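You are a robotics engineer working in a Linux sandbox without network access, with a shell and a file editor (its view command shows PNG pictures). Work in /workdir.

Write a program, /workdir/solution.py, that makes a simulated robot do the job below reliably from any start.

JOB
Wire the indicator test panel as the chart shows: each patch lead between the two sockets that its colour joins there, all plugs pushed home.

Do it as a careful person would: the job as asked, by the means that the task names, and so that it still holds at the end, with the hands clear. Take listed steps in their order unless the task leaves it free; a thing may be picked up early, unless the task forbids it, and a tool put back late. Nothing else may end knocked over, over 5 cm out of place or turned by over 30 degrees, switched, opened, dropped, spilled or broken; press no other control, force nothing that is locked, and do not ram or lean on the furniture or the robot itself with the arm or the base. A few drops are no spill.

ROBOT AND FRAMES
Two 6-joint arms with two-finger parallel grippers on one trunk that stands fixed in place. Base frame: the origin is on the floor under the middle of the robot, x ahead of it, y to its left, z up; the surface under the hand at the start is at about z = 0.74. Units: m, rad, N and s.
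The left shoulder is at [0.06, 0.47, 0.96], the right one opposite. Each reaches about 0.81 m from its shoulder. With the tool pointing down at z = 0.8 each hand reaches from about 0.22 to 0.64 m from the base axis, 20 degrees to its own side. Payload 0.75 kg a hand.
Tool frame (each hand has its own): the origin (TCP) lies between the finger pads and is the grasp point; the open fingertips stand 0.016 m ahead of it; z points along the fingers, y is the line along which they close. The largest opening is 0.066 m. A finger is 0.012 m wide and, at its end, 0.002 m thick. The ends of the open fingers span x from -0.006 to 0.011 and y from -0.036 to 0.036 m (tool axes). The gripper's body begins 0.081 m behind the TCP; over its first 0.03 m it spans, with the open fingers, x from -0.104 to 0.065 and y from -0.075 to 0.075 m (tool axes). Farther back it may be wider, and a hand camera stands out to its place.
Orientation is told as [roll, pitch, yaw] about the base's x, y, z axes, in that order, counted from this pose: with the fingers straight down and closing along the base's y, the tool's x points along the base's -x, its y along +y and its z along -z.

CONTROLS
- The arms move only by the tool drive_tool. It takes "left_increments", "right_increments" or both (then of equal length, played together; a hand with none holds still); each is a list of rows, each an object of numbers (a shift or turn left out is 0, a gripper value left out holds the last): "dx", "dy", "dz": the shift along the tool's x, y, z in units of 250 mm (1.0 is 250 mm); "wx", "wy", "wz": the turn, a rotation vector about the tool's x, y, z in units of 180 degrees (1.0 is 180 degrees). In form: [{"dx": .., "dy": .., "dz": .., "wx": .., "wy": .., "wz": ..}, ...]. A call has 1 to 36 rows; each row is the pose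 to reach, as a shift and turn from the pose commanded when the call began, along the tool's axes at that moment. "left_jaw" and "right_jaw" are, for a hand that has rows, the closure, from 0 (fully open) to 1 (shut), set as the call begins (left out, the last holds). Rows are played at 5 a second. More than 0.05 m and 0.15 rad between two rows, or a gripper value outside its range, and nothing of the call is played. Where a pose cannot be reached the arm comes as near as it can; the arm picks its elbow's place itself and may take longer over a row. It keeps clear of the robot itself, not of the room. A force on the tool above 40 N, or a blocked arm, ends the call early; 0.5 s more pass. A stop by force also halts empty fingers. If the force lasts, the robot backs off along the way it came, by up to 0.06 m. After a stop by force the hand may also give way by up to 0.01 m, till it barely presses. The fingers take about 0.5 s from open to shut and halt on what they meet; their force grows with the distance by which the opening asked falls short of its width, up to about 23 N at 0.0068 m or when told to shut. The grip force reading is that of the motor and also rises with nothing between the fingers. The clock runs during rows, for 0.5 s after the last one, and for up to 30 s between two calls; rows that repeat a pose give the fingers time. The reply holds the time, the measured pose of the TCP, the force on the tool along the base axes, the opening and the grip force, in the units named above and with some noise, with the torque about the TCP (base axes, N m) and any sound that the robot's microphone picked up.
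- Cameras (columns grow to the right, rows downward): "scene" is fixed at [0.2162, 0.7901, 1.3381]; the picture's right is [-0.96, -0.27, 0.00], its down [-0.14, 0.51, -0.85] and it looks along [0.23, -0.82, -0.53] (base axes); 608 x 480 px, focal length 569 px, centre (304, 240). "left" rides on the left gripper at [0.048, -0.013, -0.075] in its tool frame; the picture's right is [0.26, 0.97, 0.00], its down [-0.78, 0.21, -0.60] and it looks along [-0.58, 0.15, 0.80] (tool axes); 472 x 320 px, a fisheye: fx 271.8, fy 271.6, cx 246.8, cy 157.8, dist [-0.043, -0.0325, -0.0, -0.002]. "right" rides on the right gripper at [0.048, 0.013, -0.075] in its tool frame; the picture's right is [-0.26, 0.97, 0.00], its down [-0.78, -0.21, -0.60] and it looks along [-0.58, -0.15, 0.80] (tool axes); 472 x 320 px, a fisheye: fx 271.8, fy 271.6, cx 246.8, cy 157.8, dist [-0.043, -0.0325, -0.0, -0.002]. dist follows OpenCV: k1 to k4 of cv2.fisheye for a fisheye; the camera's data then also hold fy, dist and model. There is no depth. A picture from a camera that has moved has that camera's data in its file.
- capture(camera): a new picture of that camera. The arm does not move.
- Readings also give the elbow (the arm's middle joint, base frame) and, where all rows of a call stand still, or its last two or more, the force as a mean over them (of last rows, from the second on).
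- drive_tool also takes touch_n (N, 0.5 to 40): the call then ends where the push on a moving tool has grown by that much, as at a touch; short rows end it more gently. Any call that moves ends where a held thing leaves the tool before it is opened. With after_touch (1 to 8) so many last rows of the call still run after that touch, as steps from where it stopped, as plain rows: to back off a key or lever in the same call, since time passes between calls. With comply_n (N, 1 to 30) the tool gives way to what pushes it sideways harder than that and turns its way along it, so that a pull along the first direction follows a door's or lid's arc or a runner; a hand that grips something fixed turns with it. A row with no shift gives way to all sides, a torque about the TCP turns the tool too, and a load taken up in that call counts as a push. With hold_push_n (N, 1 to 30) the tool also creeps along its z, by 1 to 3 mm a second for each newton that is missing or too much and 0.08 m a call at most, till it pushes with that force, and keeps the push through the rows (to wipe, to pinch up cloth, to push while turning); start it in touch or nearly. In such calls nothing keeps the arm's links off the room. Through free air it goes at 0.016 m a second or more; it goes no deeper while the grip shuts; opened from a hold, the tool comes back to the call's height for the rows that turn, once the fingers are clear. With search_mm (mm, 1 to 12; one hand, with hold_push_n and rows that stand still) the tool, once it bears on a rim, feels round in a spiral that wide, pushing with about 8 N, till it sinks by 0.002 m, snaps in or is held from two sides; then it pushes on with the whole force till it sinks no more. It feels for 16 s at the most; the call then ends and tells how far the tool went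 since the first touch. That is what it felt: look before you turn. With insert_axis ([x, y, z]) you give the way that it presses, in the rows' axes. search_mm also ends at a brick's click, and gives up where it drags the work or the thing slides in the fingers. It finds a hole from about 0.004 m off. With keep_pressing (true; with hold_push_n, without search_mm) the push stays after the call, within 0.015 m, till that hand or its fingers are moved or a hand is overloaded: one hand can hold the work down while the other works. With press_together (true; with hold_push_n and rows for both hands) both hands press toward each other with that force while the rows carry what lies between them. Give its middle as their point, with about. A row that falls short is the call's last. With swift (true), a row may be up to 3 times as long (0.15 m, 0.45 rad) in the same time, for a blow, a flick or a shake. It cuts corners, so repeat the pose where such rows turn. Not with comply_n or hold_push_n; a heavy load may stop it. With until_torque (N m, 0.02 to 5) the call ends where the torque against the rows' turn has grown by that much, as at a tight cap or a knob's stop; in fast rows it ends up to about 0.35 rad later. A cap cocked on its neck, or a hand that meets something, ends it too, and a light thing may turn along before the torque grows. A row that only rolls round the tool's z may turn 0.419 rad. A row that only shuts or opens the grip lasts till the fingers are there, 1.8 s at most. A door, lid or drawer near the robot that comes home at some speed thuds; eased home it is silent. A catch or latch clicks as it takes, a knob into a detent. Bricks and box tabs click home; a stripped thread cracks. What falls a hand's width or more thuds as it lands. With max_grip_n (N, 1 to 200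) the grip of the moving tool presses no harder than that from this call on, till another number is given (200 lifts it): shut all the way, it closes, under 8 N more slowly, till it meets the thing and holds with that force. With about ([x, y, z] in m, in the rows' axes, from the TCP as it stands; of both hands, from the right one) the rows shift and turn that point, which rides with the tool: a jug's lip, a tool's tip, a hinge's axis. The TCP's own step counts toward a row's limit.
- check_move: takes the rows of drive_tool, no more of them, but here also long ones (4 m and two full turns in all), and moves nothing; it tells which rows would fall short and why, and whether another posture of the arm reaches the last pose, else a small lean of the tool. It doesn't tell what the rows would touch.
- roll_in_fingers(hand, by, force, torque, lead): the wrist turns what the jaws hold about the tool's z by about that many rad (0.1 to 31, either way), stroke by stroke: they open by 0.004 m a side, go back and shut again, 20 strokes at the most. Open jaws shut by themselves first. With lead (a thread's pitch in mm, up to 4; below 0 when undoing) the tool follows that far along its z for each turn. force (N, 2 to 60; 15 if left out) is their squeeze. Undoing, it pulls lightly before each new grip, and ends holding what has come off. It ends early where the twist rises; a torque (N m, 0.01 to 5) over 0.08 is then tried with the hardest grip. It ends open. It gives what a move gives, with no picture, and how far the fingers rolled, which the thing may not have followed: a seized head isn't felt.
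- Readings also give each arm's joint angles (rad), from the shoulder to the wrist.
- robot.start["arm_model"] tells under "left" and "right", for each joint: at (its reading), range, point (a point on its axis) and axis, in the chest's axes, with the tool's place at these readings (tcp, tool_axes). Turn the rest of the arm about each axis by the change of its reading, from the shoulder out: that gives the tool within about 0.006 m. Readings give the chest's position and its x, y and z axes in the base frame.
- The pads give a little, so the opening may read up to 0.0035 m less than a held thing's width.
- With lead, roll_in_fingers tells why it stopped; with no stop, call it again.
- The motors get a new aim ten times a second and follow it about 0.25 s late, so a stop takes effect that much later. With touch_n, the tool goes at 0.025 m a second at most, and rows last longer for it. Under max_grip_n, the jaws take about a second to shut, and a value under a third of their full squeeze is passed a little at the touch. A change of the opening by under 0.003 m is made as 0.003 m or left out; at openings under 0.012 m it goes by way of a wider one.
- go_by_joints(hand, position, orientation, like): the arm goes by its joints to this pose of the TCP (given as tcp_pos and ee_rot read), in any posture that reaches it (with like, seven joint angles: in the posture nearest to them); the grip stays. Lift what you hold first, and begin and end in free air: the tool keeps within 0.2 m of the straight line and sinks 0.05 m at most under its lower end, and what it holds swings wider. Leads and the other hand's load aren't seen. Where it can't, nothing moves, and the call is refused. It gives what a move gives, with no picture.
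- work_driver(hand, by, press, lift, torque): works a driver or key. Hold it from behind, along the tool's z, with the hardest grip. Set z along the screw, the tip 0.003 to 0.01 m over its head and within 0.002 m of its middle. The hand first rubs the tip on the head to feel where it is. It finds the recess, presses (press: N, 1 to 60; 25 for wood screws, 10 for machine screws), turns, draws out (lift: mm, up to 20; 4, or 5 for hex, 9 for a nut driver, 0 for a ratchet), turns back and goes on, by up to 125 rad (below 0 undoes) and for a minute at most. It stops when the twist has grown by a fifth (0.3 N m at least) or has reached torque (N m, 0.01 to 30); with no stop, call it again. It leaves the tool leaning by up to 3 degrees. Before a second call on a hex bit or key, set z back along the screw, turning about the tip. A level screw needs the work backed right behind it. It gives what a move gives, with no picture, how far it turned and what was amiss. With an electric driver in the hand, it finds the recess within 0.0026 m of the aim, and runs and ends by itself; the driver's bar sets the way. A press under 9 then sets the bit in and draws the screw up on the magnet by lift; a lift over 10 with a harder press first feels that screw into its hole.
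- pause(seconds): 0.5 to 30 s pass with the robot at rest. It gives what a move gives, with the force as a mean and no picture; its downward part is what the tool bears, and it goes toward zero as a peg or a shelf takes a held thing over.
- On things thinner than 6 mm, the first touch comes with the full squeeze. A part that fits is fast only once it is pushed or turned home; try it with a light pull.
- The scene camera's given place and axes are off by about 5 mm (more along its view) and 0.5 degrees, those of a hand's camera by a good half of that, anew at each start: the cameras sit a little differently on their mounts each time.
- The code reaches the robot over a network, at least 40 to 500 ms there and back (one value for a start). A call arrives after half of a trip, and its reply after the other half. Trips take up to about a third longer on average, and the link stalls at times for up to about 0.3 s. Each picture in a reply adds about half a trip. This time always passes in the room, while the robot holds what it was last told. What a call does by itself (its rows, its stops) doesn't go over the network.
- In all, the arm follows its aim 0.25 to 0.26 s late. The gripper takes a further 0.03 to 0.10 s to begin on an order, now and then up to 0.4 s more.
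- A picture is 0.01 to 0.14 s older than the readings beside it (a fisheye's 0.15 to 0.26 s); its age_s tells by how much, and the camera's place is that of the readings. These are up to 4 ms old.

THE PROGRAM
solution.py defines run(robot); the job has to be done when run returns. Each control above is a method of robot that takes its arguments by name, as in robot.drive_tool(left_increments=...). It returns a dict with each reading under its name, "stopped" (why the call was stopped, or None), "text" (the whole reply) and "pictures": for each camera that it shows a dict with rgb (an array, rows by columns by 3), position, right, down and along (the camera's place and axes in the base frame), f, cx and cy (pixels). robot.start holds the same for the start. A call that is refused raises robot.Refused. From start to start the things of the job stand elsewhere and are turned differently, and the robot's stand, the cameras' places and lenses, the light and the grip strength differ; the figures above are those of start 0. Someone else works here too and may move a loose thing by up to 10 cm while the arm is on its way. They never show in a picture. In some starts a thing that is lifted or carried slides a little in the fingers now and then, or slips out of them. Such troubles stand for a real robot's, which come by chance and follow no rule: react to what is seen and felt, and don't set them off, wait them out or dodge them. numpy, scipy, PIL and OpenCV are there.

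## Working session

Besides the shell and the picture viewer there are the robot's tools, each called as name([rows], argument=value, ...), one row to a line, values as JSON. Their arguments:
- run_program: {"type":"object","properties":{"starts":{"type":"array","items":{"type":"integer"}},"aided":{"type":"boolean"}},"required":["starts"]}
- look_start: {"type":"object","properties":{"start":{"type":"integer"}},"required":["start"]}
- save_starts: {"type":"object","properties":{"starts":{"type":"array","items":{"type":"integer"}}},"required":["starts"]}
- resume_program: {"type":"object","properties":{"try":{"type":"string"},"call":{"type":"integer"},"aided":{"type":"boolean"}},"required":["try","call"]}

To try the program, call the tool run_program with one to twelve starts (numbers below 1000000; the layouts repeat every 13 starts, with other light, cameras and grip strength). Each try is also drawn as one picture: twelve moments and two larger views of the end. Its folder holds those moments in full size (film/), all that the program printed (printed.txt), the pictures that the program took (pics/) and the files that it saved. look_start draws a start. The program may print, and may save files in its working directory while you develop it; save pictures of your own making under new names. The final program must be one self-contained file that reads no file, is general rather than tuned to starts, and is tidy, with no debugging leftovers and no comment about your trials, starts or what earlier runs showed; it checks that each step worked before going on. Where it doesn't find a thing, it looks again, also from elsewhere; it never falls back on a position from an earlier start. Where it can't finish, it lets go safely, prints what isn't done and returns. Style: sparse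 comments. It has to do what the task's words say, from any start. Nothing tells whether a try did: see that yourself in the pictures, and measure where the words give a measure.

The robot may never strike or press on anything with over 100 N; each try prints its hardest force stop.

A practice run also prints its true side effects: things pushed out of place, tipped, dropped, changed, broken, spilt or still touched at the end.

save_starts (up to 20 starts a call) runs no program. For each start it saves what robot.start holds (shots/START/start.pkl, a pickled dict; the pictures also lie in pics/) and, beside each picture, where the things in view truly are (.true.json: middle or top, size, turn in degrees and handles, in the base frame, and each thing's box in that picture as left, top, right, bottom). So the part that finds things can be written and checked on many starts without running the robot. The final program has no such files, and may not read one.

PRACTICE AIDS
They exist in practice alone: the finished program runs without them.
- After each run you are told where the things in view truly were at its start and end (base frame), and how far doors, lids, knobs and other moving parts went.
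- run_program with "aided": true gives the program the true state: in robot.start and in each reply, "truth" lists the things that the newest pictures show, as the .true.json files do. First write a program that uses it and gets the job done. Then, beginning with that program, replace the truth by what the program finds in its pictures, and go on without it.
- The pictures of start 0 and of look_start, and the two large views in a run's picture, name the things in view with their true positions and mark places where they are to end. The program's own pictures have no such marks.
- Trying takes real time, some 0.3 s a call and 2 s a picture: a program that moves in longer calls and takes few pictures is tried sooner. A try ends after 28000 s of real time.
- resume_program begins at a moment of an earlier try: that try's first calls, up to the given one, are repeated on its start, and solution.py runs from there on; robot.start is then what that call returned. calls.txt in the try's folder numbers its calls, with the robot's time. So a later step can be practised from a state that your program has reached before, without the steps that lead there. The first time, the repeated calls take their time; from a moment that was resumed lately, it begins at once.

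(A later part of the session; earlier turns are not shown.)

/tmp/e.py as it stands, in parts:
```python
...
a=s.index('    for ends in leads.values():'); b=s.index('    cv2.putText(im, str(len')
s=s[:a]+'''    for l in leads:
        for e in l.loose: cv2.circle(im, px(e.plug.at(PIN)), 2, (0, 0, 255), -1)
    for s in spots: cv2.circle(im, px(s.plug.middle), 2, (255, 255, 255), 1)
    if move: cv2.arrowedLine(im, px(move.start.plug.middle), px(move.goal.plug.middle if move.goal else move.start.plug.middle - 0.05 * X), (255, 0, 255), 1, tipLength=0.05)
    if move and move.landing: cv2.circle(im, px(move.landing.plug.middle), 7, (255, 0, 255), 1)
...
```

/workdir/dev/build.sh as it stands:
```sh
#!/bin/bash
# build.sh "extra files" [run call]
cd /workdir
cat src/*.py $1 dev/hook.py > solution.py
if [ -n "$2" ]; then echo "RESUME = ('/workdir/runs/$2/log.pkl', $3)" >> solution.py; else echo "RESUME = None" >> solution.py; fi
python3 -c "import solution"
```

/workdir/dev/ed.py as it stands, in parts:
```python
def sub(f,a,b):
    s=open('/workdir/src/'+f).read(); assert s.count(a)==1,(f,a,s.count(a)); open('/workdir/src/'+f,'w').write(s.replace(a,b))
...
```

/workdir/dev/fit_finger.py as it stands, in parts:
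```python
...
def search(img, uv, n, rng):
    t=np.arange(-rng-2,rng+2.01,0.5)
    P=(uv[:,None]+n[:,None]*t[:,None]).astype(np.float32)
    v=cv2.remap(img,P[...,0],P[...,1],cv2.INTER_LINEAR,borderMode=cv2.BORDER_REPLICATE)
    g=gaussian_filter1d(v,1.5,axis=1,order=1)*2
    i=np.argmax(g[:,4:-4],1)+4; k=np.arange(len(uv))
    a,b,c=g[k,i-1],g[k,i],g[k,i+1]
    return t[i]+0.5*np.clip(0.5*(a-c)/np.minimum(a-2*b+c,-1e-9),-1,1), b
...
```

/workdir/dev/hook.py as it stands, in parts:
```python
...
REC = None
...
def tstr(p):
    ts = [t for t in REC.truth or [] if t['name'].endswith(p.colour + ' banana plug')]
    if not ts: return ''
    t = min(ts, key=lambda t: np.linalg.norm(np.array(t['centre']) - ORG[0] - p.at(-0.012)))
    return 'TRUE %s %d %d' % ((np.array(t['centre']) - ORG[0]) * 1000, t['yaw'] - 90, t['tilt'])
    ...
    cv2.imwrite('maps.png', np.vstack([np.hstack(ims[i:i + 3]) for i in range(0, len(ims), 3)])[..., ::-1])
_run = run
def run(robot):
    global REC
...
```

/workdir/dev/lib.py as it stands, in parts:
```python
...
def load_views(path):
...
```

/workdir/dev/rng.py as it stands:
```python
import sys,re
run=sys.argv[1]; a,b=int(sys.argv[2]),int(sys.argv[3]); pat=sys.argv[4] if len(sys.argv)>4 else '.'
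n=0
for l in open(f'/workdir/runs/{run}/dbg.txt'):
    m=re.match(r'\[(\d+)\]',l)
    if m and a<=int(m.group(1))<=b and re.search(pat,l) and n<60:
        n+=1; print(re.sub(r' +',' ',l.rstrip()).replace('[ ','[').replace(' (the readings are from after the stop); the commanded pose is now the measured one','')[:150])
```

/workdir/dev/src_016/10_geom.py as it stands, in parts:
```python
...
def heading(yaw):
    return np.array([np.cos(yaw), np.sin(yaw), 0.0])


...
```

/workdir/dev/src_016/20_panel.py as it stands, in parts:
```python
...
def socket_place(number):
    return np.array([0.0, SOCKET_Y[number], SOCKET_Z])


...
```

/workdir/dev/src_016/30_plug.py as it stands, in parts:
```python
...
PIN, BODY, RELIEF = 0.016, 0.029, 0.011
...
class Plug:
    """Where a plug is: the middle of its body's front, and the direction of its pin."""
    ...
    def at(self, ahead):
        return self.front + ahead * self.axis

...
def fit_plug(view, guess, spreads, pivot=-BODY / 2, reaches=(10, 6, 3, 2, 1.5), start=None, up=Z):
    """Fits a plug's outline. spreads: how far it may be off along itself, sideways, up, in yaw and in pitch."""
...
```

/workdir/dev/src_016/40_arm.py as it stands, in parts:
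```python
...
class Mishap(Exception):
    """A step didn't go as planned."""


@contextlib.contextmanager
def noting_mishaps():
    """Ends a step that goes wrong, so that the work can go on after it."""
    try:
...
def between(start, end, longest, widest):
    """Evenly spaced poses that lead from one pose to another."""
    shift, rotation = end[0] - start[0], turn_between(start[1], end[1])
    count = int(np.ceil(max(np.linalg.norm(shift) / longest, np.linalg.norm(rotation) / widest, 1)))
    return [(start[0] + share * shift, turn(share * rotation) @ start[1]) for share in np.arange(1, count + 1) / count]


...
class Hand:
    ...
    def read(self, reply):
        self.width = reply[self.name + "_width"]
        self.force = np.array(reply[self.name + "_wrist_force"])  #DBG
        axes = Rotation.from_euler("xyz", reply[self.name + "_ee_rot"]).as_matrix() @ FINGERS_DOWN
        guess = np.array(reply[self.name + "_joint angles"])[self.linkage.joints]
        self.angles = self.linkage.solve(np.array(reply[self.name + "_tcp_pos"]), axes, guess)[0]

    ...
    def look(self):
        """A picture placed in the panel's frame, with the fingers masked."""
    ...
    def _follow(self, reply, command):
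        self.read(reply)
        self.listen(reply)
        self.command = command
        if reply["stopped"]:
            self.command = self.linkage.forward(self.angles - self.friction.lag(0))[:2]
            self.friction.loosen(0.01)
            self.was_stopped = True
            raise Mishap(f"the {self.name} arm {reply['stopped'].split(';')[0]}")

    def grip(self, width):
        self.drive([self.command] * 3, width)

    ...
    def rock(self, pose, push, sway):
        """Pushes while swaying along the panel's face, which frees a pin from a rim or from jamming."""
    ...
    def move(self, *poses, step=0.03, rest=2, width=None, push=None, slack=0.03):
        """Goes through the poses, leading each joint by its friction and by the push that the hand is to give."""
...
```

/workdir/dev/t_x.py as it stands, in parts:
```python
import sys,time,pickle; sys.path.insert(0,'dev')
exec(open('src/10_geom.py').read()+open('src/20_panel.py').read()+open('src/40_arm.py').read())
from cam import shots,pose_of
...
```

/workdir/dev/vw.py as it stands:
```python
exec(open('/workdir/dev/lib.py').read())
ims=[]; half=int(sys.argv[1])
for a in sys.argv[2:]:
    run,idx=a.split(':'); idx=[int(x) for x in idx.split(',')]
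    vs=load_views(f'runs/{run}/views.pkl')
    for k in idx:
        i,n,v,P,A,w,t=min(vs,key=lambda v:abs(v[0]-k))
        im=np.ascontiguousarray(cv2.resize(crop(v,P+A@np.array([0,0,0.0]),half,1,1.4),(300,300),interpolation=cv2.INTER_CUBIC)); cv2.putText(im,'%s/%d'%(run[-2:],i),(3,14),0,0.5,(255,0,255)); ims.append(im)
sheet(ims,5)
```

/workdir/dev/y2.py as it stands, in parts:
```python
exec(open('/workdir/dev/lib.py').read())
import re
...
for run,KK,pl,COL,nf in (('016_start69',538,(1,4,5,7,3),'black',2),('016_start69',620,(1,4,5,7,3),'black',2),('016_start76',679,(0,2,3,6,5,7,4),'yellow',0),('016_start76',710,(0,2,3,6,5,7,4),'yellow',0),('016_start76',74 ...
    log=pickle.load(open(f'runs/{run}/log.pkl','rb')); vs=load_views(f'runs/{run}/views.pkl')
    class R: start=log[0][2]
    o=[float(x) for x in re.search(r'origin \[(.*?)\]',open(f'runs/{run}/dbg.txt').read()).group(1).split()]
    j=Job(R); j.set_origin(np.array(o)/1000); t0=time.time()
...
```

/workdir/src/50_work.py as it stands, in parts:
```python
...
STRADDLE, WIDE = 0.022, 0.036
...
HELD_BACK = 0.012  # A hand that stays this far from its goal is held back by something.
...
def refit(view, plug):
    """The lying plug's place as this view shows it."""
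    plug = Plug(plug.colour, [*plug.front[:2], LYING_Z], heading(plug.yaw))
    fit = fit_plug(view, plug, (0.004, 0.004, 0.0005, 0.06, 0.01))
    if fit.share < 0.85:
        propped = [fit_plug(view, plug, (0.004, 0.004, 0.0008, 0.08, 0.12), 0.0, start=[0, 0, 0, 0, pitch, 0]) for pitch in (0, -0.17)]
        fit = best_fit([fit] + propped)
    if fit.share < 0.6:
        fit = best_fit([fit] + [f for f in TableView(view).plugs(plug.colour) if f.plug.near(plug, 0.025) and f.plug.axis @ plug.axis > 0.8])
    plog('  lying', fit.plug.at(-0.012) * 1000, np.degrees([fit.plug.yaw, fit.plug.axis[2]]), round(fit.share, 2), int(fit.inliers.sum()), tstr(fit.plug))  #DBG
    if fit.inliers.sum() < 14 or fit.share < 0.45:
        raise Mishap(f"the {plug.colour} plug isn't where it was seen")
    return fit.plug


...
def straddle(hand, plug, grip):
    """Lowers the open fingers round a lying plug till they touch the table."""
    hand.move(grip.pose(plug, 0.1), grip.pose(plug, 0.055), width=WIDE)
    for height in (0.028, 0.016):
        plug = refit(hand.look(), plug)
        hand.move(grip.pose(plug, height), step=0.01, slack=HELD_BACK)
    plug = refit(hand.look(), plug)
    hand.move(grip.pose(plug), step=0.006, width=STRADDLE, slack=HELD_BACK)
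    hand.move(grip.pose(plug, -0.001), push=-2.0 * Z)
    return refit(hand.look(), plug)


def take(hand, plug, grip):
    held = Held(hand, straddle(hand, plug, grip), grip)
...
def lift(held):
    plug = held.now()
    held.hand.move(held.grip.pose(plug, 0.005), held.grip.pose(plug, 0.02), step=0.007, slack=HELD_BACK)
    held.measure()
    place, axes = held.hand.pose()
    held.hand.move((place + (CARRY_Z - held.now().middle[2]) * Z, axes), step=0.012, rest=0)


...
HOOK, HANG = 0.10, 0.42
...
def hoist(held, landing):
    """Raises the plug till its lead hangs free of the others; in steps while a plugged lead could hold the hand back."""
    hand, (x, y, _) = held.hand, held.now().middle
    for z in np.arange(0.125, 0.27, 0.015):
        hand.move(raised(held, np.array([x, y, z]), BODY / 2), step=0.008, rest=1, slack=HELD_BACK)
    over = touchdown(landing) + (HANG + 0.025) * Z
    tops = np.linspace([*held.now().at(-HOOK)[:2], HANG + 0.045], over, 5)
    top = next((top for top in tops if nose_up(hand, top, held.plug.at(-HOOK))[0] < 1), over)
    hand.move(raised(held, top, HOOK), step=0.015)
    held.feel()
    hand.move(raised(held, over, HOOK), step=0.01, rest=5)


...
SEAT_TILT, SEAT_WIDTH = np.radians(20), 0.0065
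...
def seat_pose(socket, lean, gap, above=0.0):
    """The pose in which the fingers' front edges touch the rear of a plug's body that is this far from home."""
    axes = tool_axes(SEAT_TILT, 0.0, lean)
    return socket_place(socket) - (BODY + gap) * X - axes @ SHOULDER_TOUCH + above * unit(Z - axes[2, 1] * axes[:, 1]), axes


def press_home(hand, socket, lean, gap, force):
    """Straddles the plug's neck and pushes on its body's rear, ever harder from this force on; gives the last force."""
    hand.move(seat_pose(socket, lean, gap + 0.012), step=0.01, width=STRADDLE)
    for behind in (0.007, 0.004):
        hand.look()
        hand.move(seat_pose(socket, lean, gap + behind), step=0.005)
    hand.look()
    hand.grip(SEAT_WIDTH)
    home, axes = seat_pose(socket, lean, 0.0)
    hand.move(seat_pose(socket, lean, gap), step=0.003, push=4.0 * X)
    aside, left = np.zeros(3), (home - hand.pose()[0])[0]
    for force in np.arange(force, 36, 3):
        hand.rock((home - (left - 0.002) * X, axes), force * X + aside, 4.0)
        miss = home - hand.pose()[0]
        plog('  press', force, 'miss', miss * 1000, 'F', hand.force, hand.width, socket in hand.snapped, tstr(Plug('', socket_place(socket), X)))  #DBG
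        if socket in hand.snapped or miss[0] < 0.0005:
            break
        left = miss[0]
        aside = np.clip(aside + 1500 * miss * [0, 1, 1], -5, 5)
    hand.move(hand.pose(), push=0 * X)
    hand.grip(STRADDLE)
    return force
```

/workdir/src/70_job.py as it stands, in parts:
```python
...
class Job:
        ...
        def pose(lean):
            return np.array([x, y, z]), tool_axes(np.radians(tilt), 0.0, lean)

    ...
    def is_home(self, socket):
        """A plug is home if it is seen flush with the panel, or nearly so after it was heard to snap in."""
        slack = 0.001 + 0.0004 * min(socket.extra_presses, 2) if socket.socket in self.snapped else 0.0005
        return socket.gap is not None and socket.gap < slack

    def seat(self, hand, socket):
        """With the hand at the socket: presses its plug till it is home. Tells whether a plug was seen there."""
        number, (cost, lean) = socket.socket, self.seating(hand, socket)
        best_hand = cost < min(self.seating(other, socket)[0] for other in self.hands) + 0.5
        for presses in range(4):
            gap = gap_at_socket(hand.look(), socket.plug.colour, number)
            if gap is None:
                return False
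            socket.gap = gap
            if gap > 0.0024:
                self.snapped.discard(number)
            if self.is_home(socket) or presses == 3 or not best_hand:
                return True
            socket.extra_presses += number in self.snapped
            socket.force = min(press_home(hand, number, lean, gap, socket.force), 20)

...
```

View /workdir/view/m.png

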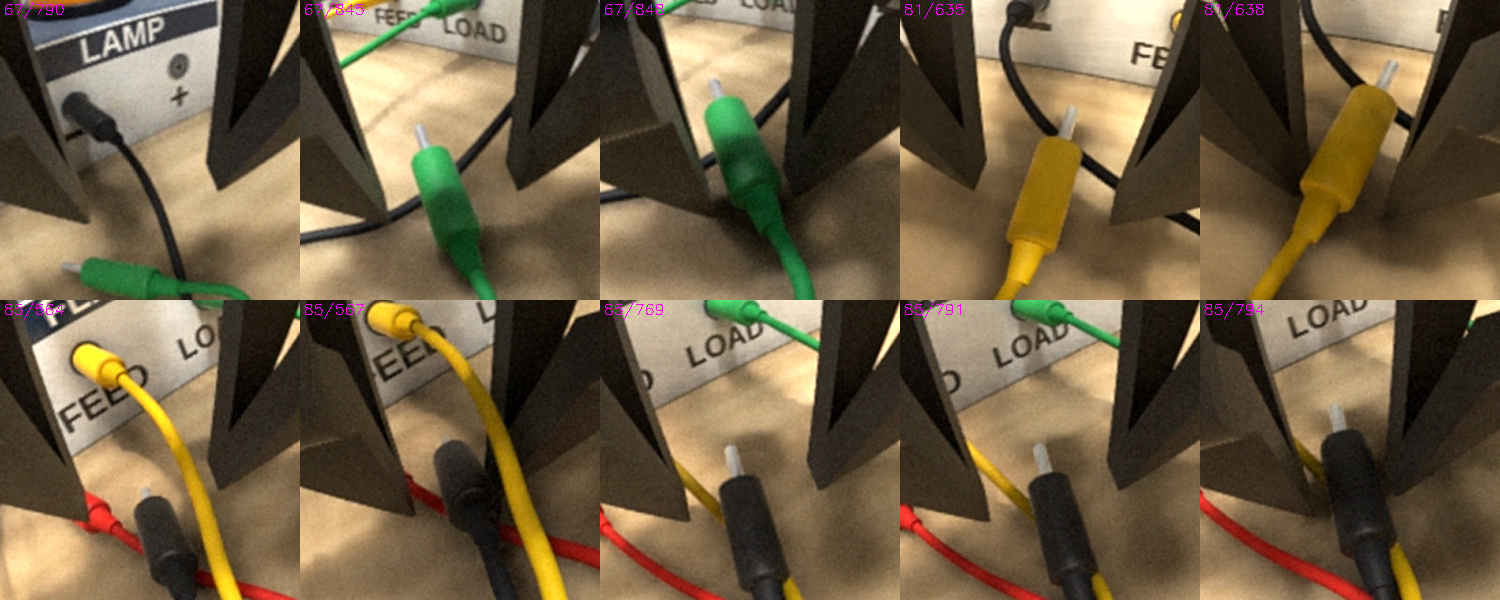

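```bash
cd /workdir; python3 - <<'E'
import re,glob,collections,pickle
import numpy as np
c=collections.Counter()
for d in sorted(glob.glob('/workdir/runs/017_start*'))[2:8]:
    log=pickle.load(open(d+'/log.pkl','rb'))
    for i,(n,kw,r) in enumerate(log):
        if r.get('stopped'):
            h='left' if 'left_increments' in kw else 'right'; rows=kw.get(h+'_increments',[])
            p=next(x[2] for x in log[i-1::-1] if h+'_tcp_pos' in x[2])
            mv=(np.array(r[h+'_tcp_pos'])-p[h+'_tcp_pos'])*1000
            print(d[-2:],i,'F' if 'force' in r['stopped'] else 'L',re.search(r'row (\d+)',r['stopped']).group(1),'/',len(rows),'jaw' if h+'_jaw' in kw else '',np.round(mv,1),'w',p[h+'_width'],r[h+'_width'],'Fx',p[h+'_wrist_force'][0],'snap' if 'snap' in str(p.get('heard')) else '','SNAP' if 'snap' in str(r.get('heard')) else '')
E
```

```text
76 99 L 1 / 20  [0.6 1.4 0.6] w 0.0067 0.0074 Fx -14.1  
76 123 F 4 / 20  [-0.4  0.4 -0.2] w 0.0077 0.0079 Fx -35.3  
76 717 L 2 / 3  [ 0.9 -1.4 -0.7] w 0.0067 0.007 Fx -5.3  
77 104 F 7 / 20  [-0.1  0.4 -0.4] w 0.007 0.0069 Fx -24.6  
77 124 F 6 / 20  [-0.2  0.  -0.1] w 0.0074 0.0074 Fx -15.6  
77 138 L 3 / 3 jaw [0.4 0.1 0. ] w 0.0224 0.0112 Fx -11.8  
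77 152 L 3 / 3 jaw [ 0.5 -0.1 -0.3] w 0.0216 0.0112 Fx -11.1  
77 467 F 22 / 22  [  7.    2.4 232.3] w 0.0116 0.0116 Fx -0.8  
77 561 L 3 / 3 jaw [ 0.4  0.2 -0.2] w 0.0216 0.0073 Fx -10.9  
77 575 L 3 / 3 jaw [ 0.5  0.2 -0.1] w 0.0223 0.0074 Fx -9.2  
77 604 L 4 / 4  [ 2.9 -1.1  0.2] w 0.0068 0.0077 Fx -13.0  
77 930 F 11 / 20  [-0.1  0.1  0. ] w 0.0068 0.0068 Fx -16.2  
77 950 F 15 / 20  [-0.2  0.5  0.3] w 0.0075 0.0068 Fx -20.6  
78 160 L 3 / 3 jaw [1.1 0.2 0. ] w 0.0224 0.0075 Fx -10.2  
78 175 L 4 / 4  [ 1.5 -0.8 -0.2] w 0.0071 0.0075 Fx -4.6  
78 191 L 10 / 20  [2.6 1.1 0.3] w 0.0071 0.0065 Fx -15.1  
78 367 F 9 / 20  [-0.4  0.2  0. ] w 0.0068 0.0068 Fx -26.8  
78 381 L 3 / 3 jaw [ 0.3  0.3 -0.1] w 0.0218 0.0071 Fx -11.4  
78 483 L 4 / 4  [ 3.7  0.6 -0.6] w 0.0071 0.0068 Fx 0.1  
78 501 L 14 / 20  [ 1.7  0.2 -0.2] w 0.0068 0.0078 Fx -17.5  SNAP
78 570 L 3 / 3 jaw [ 0.3 -0.3 -0.2] w 0.0218 0.0071 Fx -12.0  
78 586 L 5 / 20  [ 1.7 -0.1  0.4] w 0.0071 0.0075 Fx -17.6  
78 600 L 2 / 3 jaw [-0.1 -0.2 -0.1] w 0.0224 0.0071 Fx -11.4  
78 614 L 3 / 3 jaw [ 0.2 -0.3 -0.2] w 0.0221 0.0071 Fx -6.8  
78 702 F 3 / 20  [-1.4  0.1 -0.3] w 0.0099 0.0071 Fx -22.6  
78 839 F 5 / 20  [-0.3  0.5  0. ] w 0.0058 0.0061 Fx -14.0  
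79 255 L 18 / 20  [ 0.3 -0.1  0.2] w 0.007 0.0062 Fx -11.9  
79 346 L 3 / 20  [ 7.4 -0.5  3. ] w 0.0066 0.0113 Fx -25.2  
79 672 L 4 / 4  [ 1.5 -1.7 -1.6] w 0.0066 0.007 Fx -6.2  
79 695 F 4 / 20  [-0.5  0.3  0.3] w 0.0078 0.0078 Fx -27.9  
79 710 L 4 / 4  [ 0.4 -0.7 -0.9] w 0.0066 0.0066 Fx -3.5  SNAP
79 724 L 3 / 3 jaw [ 0.1 -0.5  0. ] w 0.0218 0.0078 Fx -9.1  
80 114 L 4 / 4  [ 1.8 -1.  -0.7] w 0.007 0.0078 Fx -8.1  
80 197 L 5 / 20  [1.9 0.4 0.8] w 0.0067 0.0078 Fx -20.7  
80 219 F 20 / 20  [-0.1  0.2  0.1] w 0.0076 0.0076 Fx -17.8  
80 234 L 3 / 4  [ 1.8  0.6 -0.6] w 0.0065 0.0067 Fx -9.3  SNAP
80 592 L 2 / 3 jaw [ 0.4 -0.2 -0.8] w 0.0224 0.0073 Fx -11.7  
80 612 F 8 / 20  [-0.3 -0.7  0.8] w 0.0067 0.0067 Fx -9.8  
80 634 F 14 / 20  [-0.7 -0.7 -0.4] w 0.0076 0.0076 Fx -19.0  
80 815 L 3 / 3 jaw [0.3 0.  0. ] w 0.0216 0.0076 Fx -12.1  
```

```bash
cd /workdir; python3 dev/rng.py 017_start77 124 169 ' go |socket|look|STOP|press' | sed 's/TRUE.*//' | cut -c1-125 | head -44; python3 dev/vw.py 110 017_start77:137,151,560 017_start78:569,599
```

```text
[124] STOPPED stopped in row 6 (right hand): the force on the tool passed its limit at 40 N
[126] go r [-70. -113.6 120. ] err [-0.1 0.3 -2. ] [0. 0. 0.] F [11.1 10.5 -3.6] w 0.0224
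[128] go r [-65.8 -118.6 108.7] err [-1.1 -2.9 -7.1] [-0.5 0.6 -0. ] F [-9.7 -10.8 0. ] w 0.0364
[130] go r [-35.8 -113.4 79.2] err [-0.5 0.5 1.2] [0. -0.1 -0.1] F [-10.3 -9.2 0.6] w 0.0364
[131] socket 5 gap 1.6228 [0.4 0.2] [-0.7 0.5] 0.98 54 
[132] go r [-49.4 -108.2 49.6] err [2.5 0.5 1.1] [-0.1 -0.3 -0.2] F [2.8 2.3 3.2] w 0.0224
[134] go r [-44.4 -108.2 49.6] err [-1.8 0.9 0. ] [0.2 0. -0. ] F [-11.3 -11. 2.6] w 0.0224
[136] go r [-41.4 -108.2 49.6] err [0.3 0.2 0.2] [0.3 -0. 0. ] F [-11.8 -11.3 2.3] w 0.0224
[138] STOPPED stopped in row 3 (right hand): the held thing left the tool; the commanded pose is now the measured one
[140] go r [-70. -113.9 120. ] err [-0.1 -2. -5.2] [-0.2 0.3 0. ] F [10.4 10.5 -3.4] w 0.0216
[142] go r [-65.8 -118.6 108.7] err [-0.9 -3.7 -6.9] [-0.5 0.6 -0.1] F [-8.7 -11.2 2. ] w 0.0356
[144] go r [-35.8 -113.4 79.2] err [-3. 1.6 -1. ] [-0. -0. -0.] F [-11.5 -11.1 1.8] w 0.0356
[145] socket 5 gap 1.8117 [0.3 0.2] [0.1 0.7] 0.98 54 
[146] go r [-49.6 -108.2 49.6] err [3.1 1. 0.5] [-0.1 -0. -0.2] F [0.8 1.3 3.3] w 0.0216
[148] go r [-44.6 -108.2 49.6] err [0.4 1.7 0.6] [0.3 -0.2 -0.2] F [-10.3 -10.2 2.7] w 0.0216
[150] go r [-41.6 -108.2 49.6] err [0.2 1.2 0.9] [0.1 -0.2 0.1] F [-11.1 -11.3 1.8] w 0.0216
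[152] STOPPED stopped in row 3 (right hand): the held thing left the tool; the commanded pose is now the measured one
[154] go r [-70. -112.9 120. ] err [0.8 -1.3 -3.2] [-0.3 0.3 -0.1] F [10.8 10.9 -3.6] w 0.0222
[157] go l [-190. 270. 170.] err [-1.2 1.8 0.8] [0.2 -0. 0.1] F [-9.9 2.7 -1.6] w 0.066
[159] go l [-190. 160. 170.] err [-1.8 0.5 -0.5] [0.2 0.1 -0.2] F [-8.9 7.4 -1.2] w 0.066
[161] go l [-190. 50. 170.] err [0.6 -0.5 -2.3] [0.1 0.2 0.1] F [-8.8 11.6 -2. ] w 0.066
[164] go r [-190. -280. 170.] err [-3.3 -1.3 -2.9] [-0.2 0.1 -0.1] F [-7.3 -6.8 -1.2] w 0.0656
[166] go r [-190. -170. 170.] err [2. -0.7 1.5] [-0.3 0.4 -0.1] F [-8.5 -10. -1.6] w 0.0656
[168] go r [-190. -60. 170.] err [-0.7 -0.4 -5.5] [-0. 0. 0.1] F [-10.3 -14.6 -2.4] w 0.0656
```

View /workdir/view/m.png

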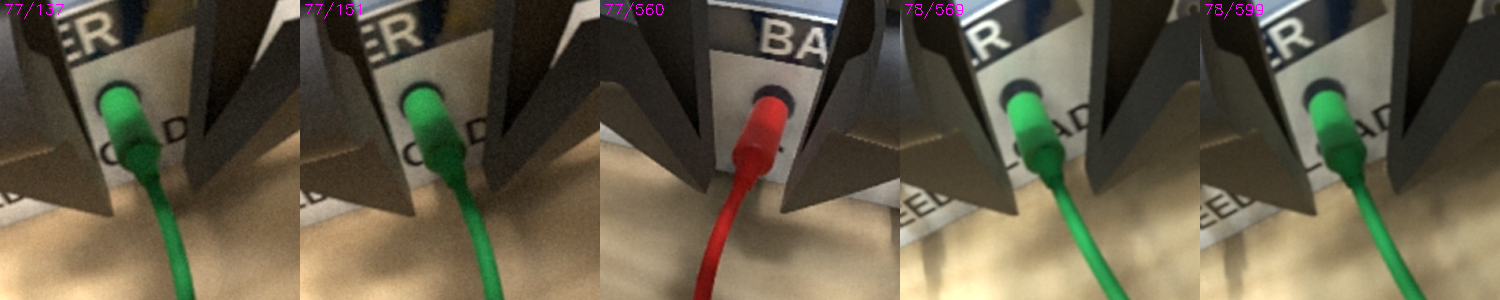

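```bash
cd /workdir; python3 - <<'E'
exec(open('/workdir/dev/ed.py').read())
A='40_arm.py'; W='50_work.py'; J='70_job.py'
sub(A,'''    """A step didn't go as planned."""
''','''    """A step didn't go as planned."""


class LostTouch(Mishap):
    """The robot stopped because the fingers lost touch with what lay between them."""
''')
sub(A,'''            raise Mishap(f"the {self.name} arm {reply['stopped'].split(';')[0]}")''','''            reason = reply["stopped"].split(";")[0]
            raise (LostTouch if "left the tool" in reason else Mishap)(f"the {self.name} arm {reason}")''')
between(W,'    hand.grip(SEAT_WIDTH)',None,'''    squeeze = VARIANT()  #DBG
    merely_touching = contextlib.suppress(LostTouch)
    with merely_touching:
        hand.grip(squeeze)
    with merely_touching:
        hand.move(seat_pose(socket, lean, gap), step=0.003, push=4.0 * X)
    home, axes = seat_pose(socket, lean, 0.0)
    aside, left = np.zeros(3), (home - hand.pose()[0])[0]
    for force in np.arange(force, 36, 3):
        had_snapped = socket in hand.snapped
        with merely_touching:
            hand.rock((home - (left - 0.002) * X, axes), force * X + aside, 4.0)
        miss = home - hand.pose()[0]
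        plog('  press', force, 'miss', miss * 1000, 'F', hand.force, hand.width, socket in hand.snapped, tstr(Plug('', socket_place(socket), X)))  #DBG
        if had_snapped or miss[0] < 0:
            break
        left = miss[0]
        aside = np.clip(aside + 1500 * miss * [0, 1, 1], -5, 5)
    with merely_touching:
        hand.move(hand.pose(), push=0 * X)
    hand.grip(STRADDLE)
    return force
''')
sub(W,'''    hand.move(grip.pose(plug, -0.001), push=-2.0 * Z)
    return refit(hand.look(), plug)
''','''    hand.move(grip.pose(plug, -0.001), push=-2.0 * Z)
    with contextlib.suppress(Mishap):
        plug = refit(hand.look(), plug)
    return plug
''')
sub(W,'''        propped = [fit_plug(view, plug, (0.004, 0.004, 0.0008, 0.08, 0.12), 0.0, start=[0, 0, 0, 0, pitch, 0]) for pitch in (0, -0.17)]
''','''        propped = [fit_plug(view, plug, (0.004, 0.004, 0.0008, 0.08, 0.12), pivot, start=[0, 0, 0, 0, pitch, 0])
                   for pivot, pitch in ((0.0, 0), (0.0, -0.17), (-BODY - RELIEF, 0.2))]
''')
sub(W,'''held.grip.pose(plug, 0.02), step=0.007, slack=HELD_BACK)''','''held.grip.pose(plug, 0.02), step=0.007)''')
sub(W,'held.plug.at(-HOOK))[0] < 1), over)','held.plug.at(-HOOK))[0] < 0.6), over)')
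sub(J,'slack = 0.001 + 0.0004 * min(socket.extra_presses, 2)','slack = 0.0007 + 0.0003 * min(socket.extra_presses, 3)')
sub(J,'socket.force = min(press_home(hand, number, lean, gap, socket.force), 20)','socket.force = min(press_home(hand, number, lean, gap, socket.force + 3 * min(socket.extra_presses, 2)), 20)')
s=open('/workdir/dev/hook.py').read()
s=s.replace("_run = run\n","def VARIANT():\n    w = (0.0065, 0.0035)[(sum(n == 'go_by_joints' for n, _, _ in REC.log) // 3) % 2]; plog('  squeeze', w); return w\n_run = run\n")
open('/workdir/dev/hook.py','w').write(s)
E
cat > dev/y3.py <<'E'
exec(open('/workdir/dev/lib.py').read())
import re
plog=lambda *a: print('   ->',*a[1:5]) if a[0]=='  lying' else None
for run,k,col in (('017_start67',845,'green'),('017_start67',848,'green'),('017_start81',635,'yellow'),('017_start81',638,'yellow'),('017_start85',767,'black'),('017_start85',769,'black'),('017_start85',791,'black'),('017_start85',794,'black'),('017_start67',790,'green')):
    vs=load_views(f'runs/{run}/views.pkl'); v=[x for x in vs if x[0]==k][0]
    L=[l for l in open(f'runs/{run}/dbg.txt') if re.match(r'\[\d+\] +(lying|seen '+col+')',l)]
    prev=[l for l in L if int(l[1:l.index(']')])<k][-1]; cur=[l for l in L if int(l[1:l.index(']')])==k][0]
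    nums=[float(x) for x in re.findall(r'-?\d+\.?\d*',prev[prev.index(']')+1:])]
    yaw=np.radians(nums[3] if 'lying' in prev else nums[2]); p=Plug(col,np.r_[nums[:2],6.4]/1000+0.012*heading(yaw),heading(yaw))
    print(run,re.sub(' +',' ',cur.strip())[:110])
    try: refit(v[2],p)
    except Mishap as e: print('    lost')
E
python3 dev/y3.py
```

```text
017_start67 [845] lying [-115.1 -177.5 7.6] [54.9 -4.5] 0.49 27 TRUE [-122.6 -176.8 15. ] -67 102
   -> [-117.  -178.9   14.3] [56.5 15. ] 1.0 55
017_start67 [848] lying [-114.5 -177.2 7.9] [54.2 -5.7] 0.36 20 TRUE [-122.6 -176.8 15. ] -67 102
   -> [-116.3 -178.    14.1] [56.3 14.9] 0.87 48
017_start81 [635] lying [-102.2 8. 7.4] [-2.1 -3.5] 0.45 25 TRUE [-105.1 6.9 18. ] -260 110
   -> [-105.5    7.5   16.2] [-3.  19.3] 0.76 42
017_start81 [638] lying [-100.1 8.5 6.9] [-6.2 -1.9] 0.39 19 TRUE [-105.1 6.9 17. ] -211 111
   -> [-104.7    7.7   14.4] [-10.4  15. ] 0.7 33
017_start85 [767] lying [-97.7 -51.2 6.9] [-19.8 0.5] 0.49 27 TRUE [-113.4 -45.4 15. ] -25 101
   -> [-105.5  -48.6   14.7] [-23.6  15.8] 0.89 49
017_start85 [769] lying [-95.2 -52.3 7.5] [-19.2 -4.3] 0.42 23 TRUE [-113.4 -45.4 15. ] -25 101
   -> [-104.7  -49.    14.3] [-23.7  15.2] 0.85 47
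017_start85 [791] lying [-95. -52.8 6.4] [-19.4 1.2] 0.45 25 TRUE [-113.4 -45.4 15. ] -25 101
   -> [-102.1  -50.2   12.1] [-22.4  11.4] 0.64 35
017_start85 [794] lying [-93.2 -53.3 7. ] [-22.2 -2. ] 0.36 20 TRUE [-112.4 -45.4 14. ] -25 100
   -> [-92.8 -53.4   6.1] [-23.1   3.2] 0.42 23
    lost
017_start67 [790] lying [ -91.2 -168.3 7.8] [154.4 -5.8] 0.16 9 TRUE [ -81.6 -150.8 10. ] -203 73
   -> [ -91.3 -168.3    7.7] [154.1  -5.7] 0.13 7
    lost
```

```bash
cd /workdir; dev/build.sh ""; rm -rf runs/014_*/pics runs/015_*/pics; df -h . | tail -1
```

```text
/dev/vda        252G   11G   71G  13% /
```

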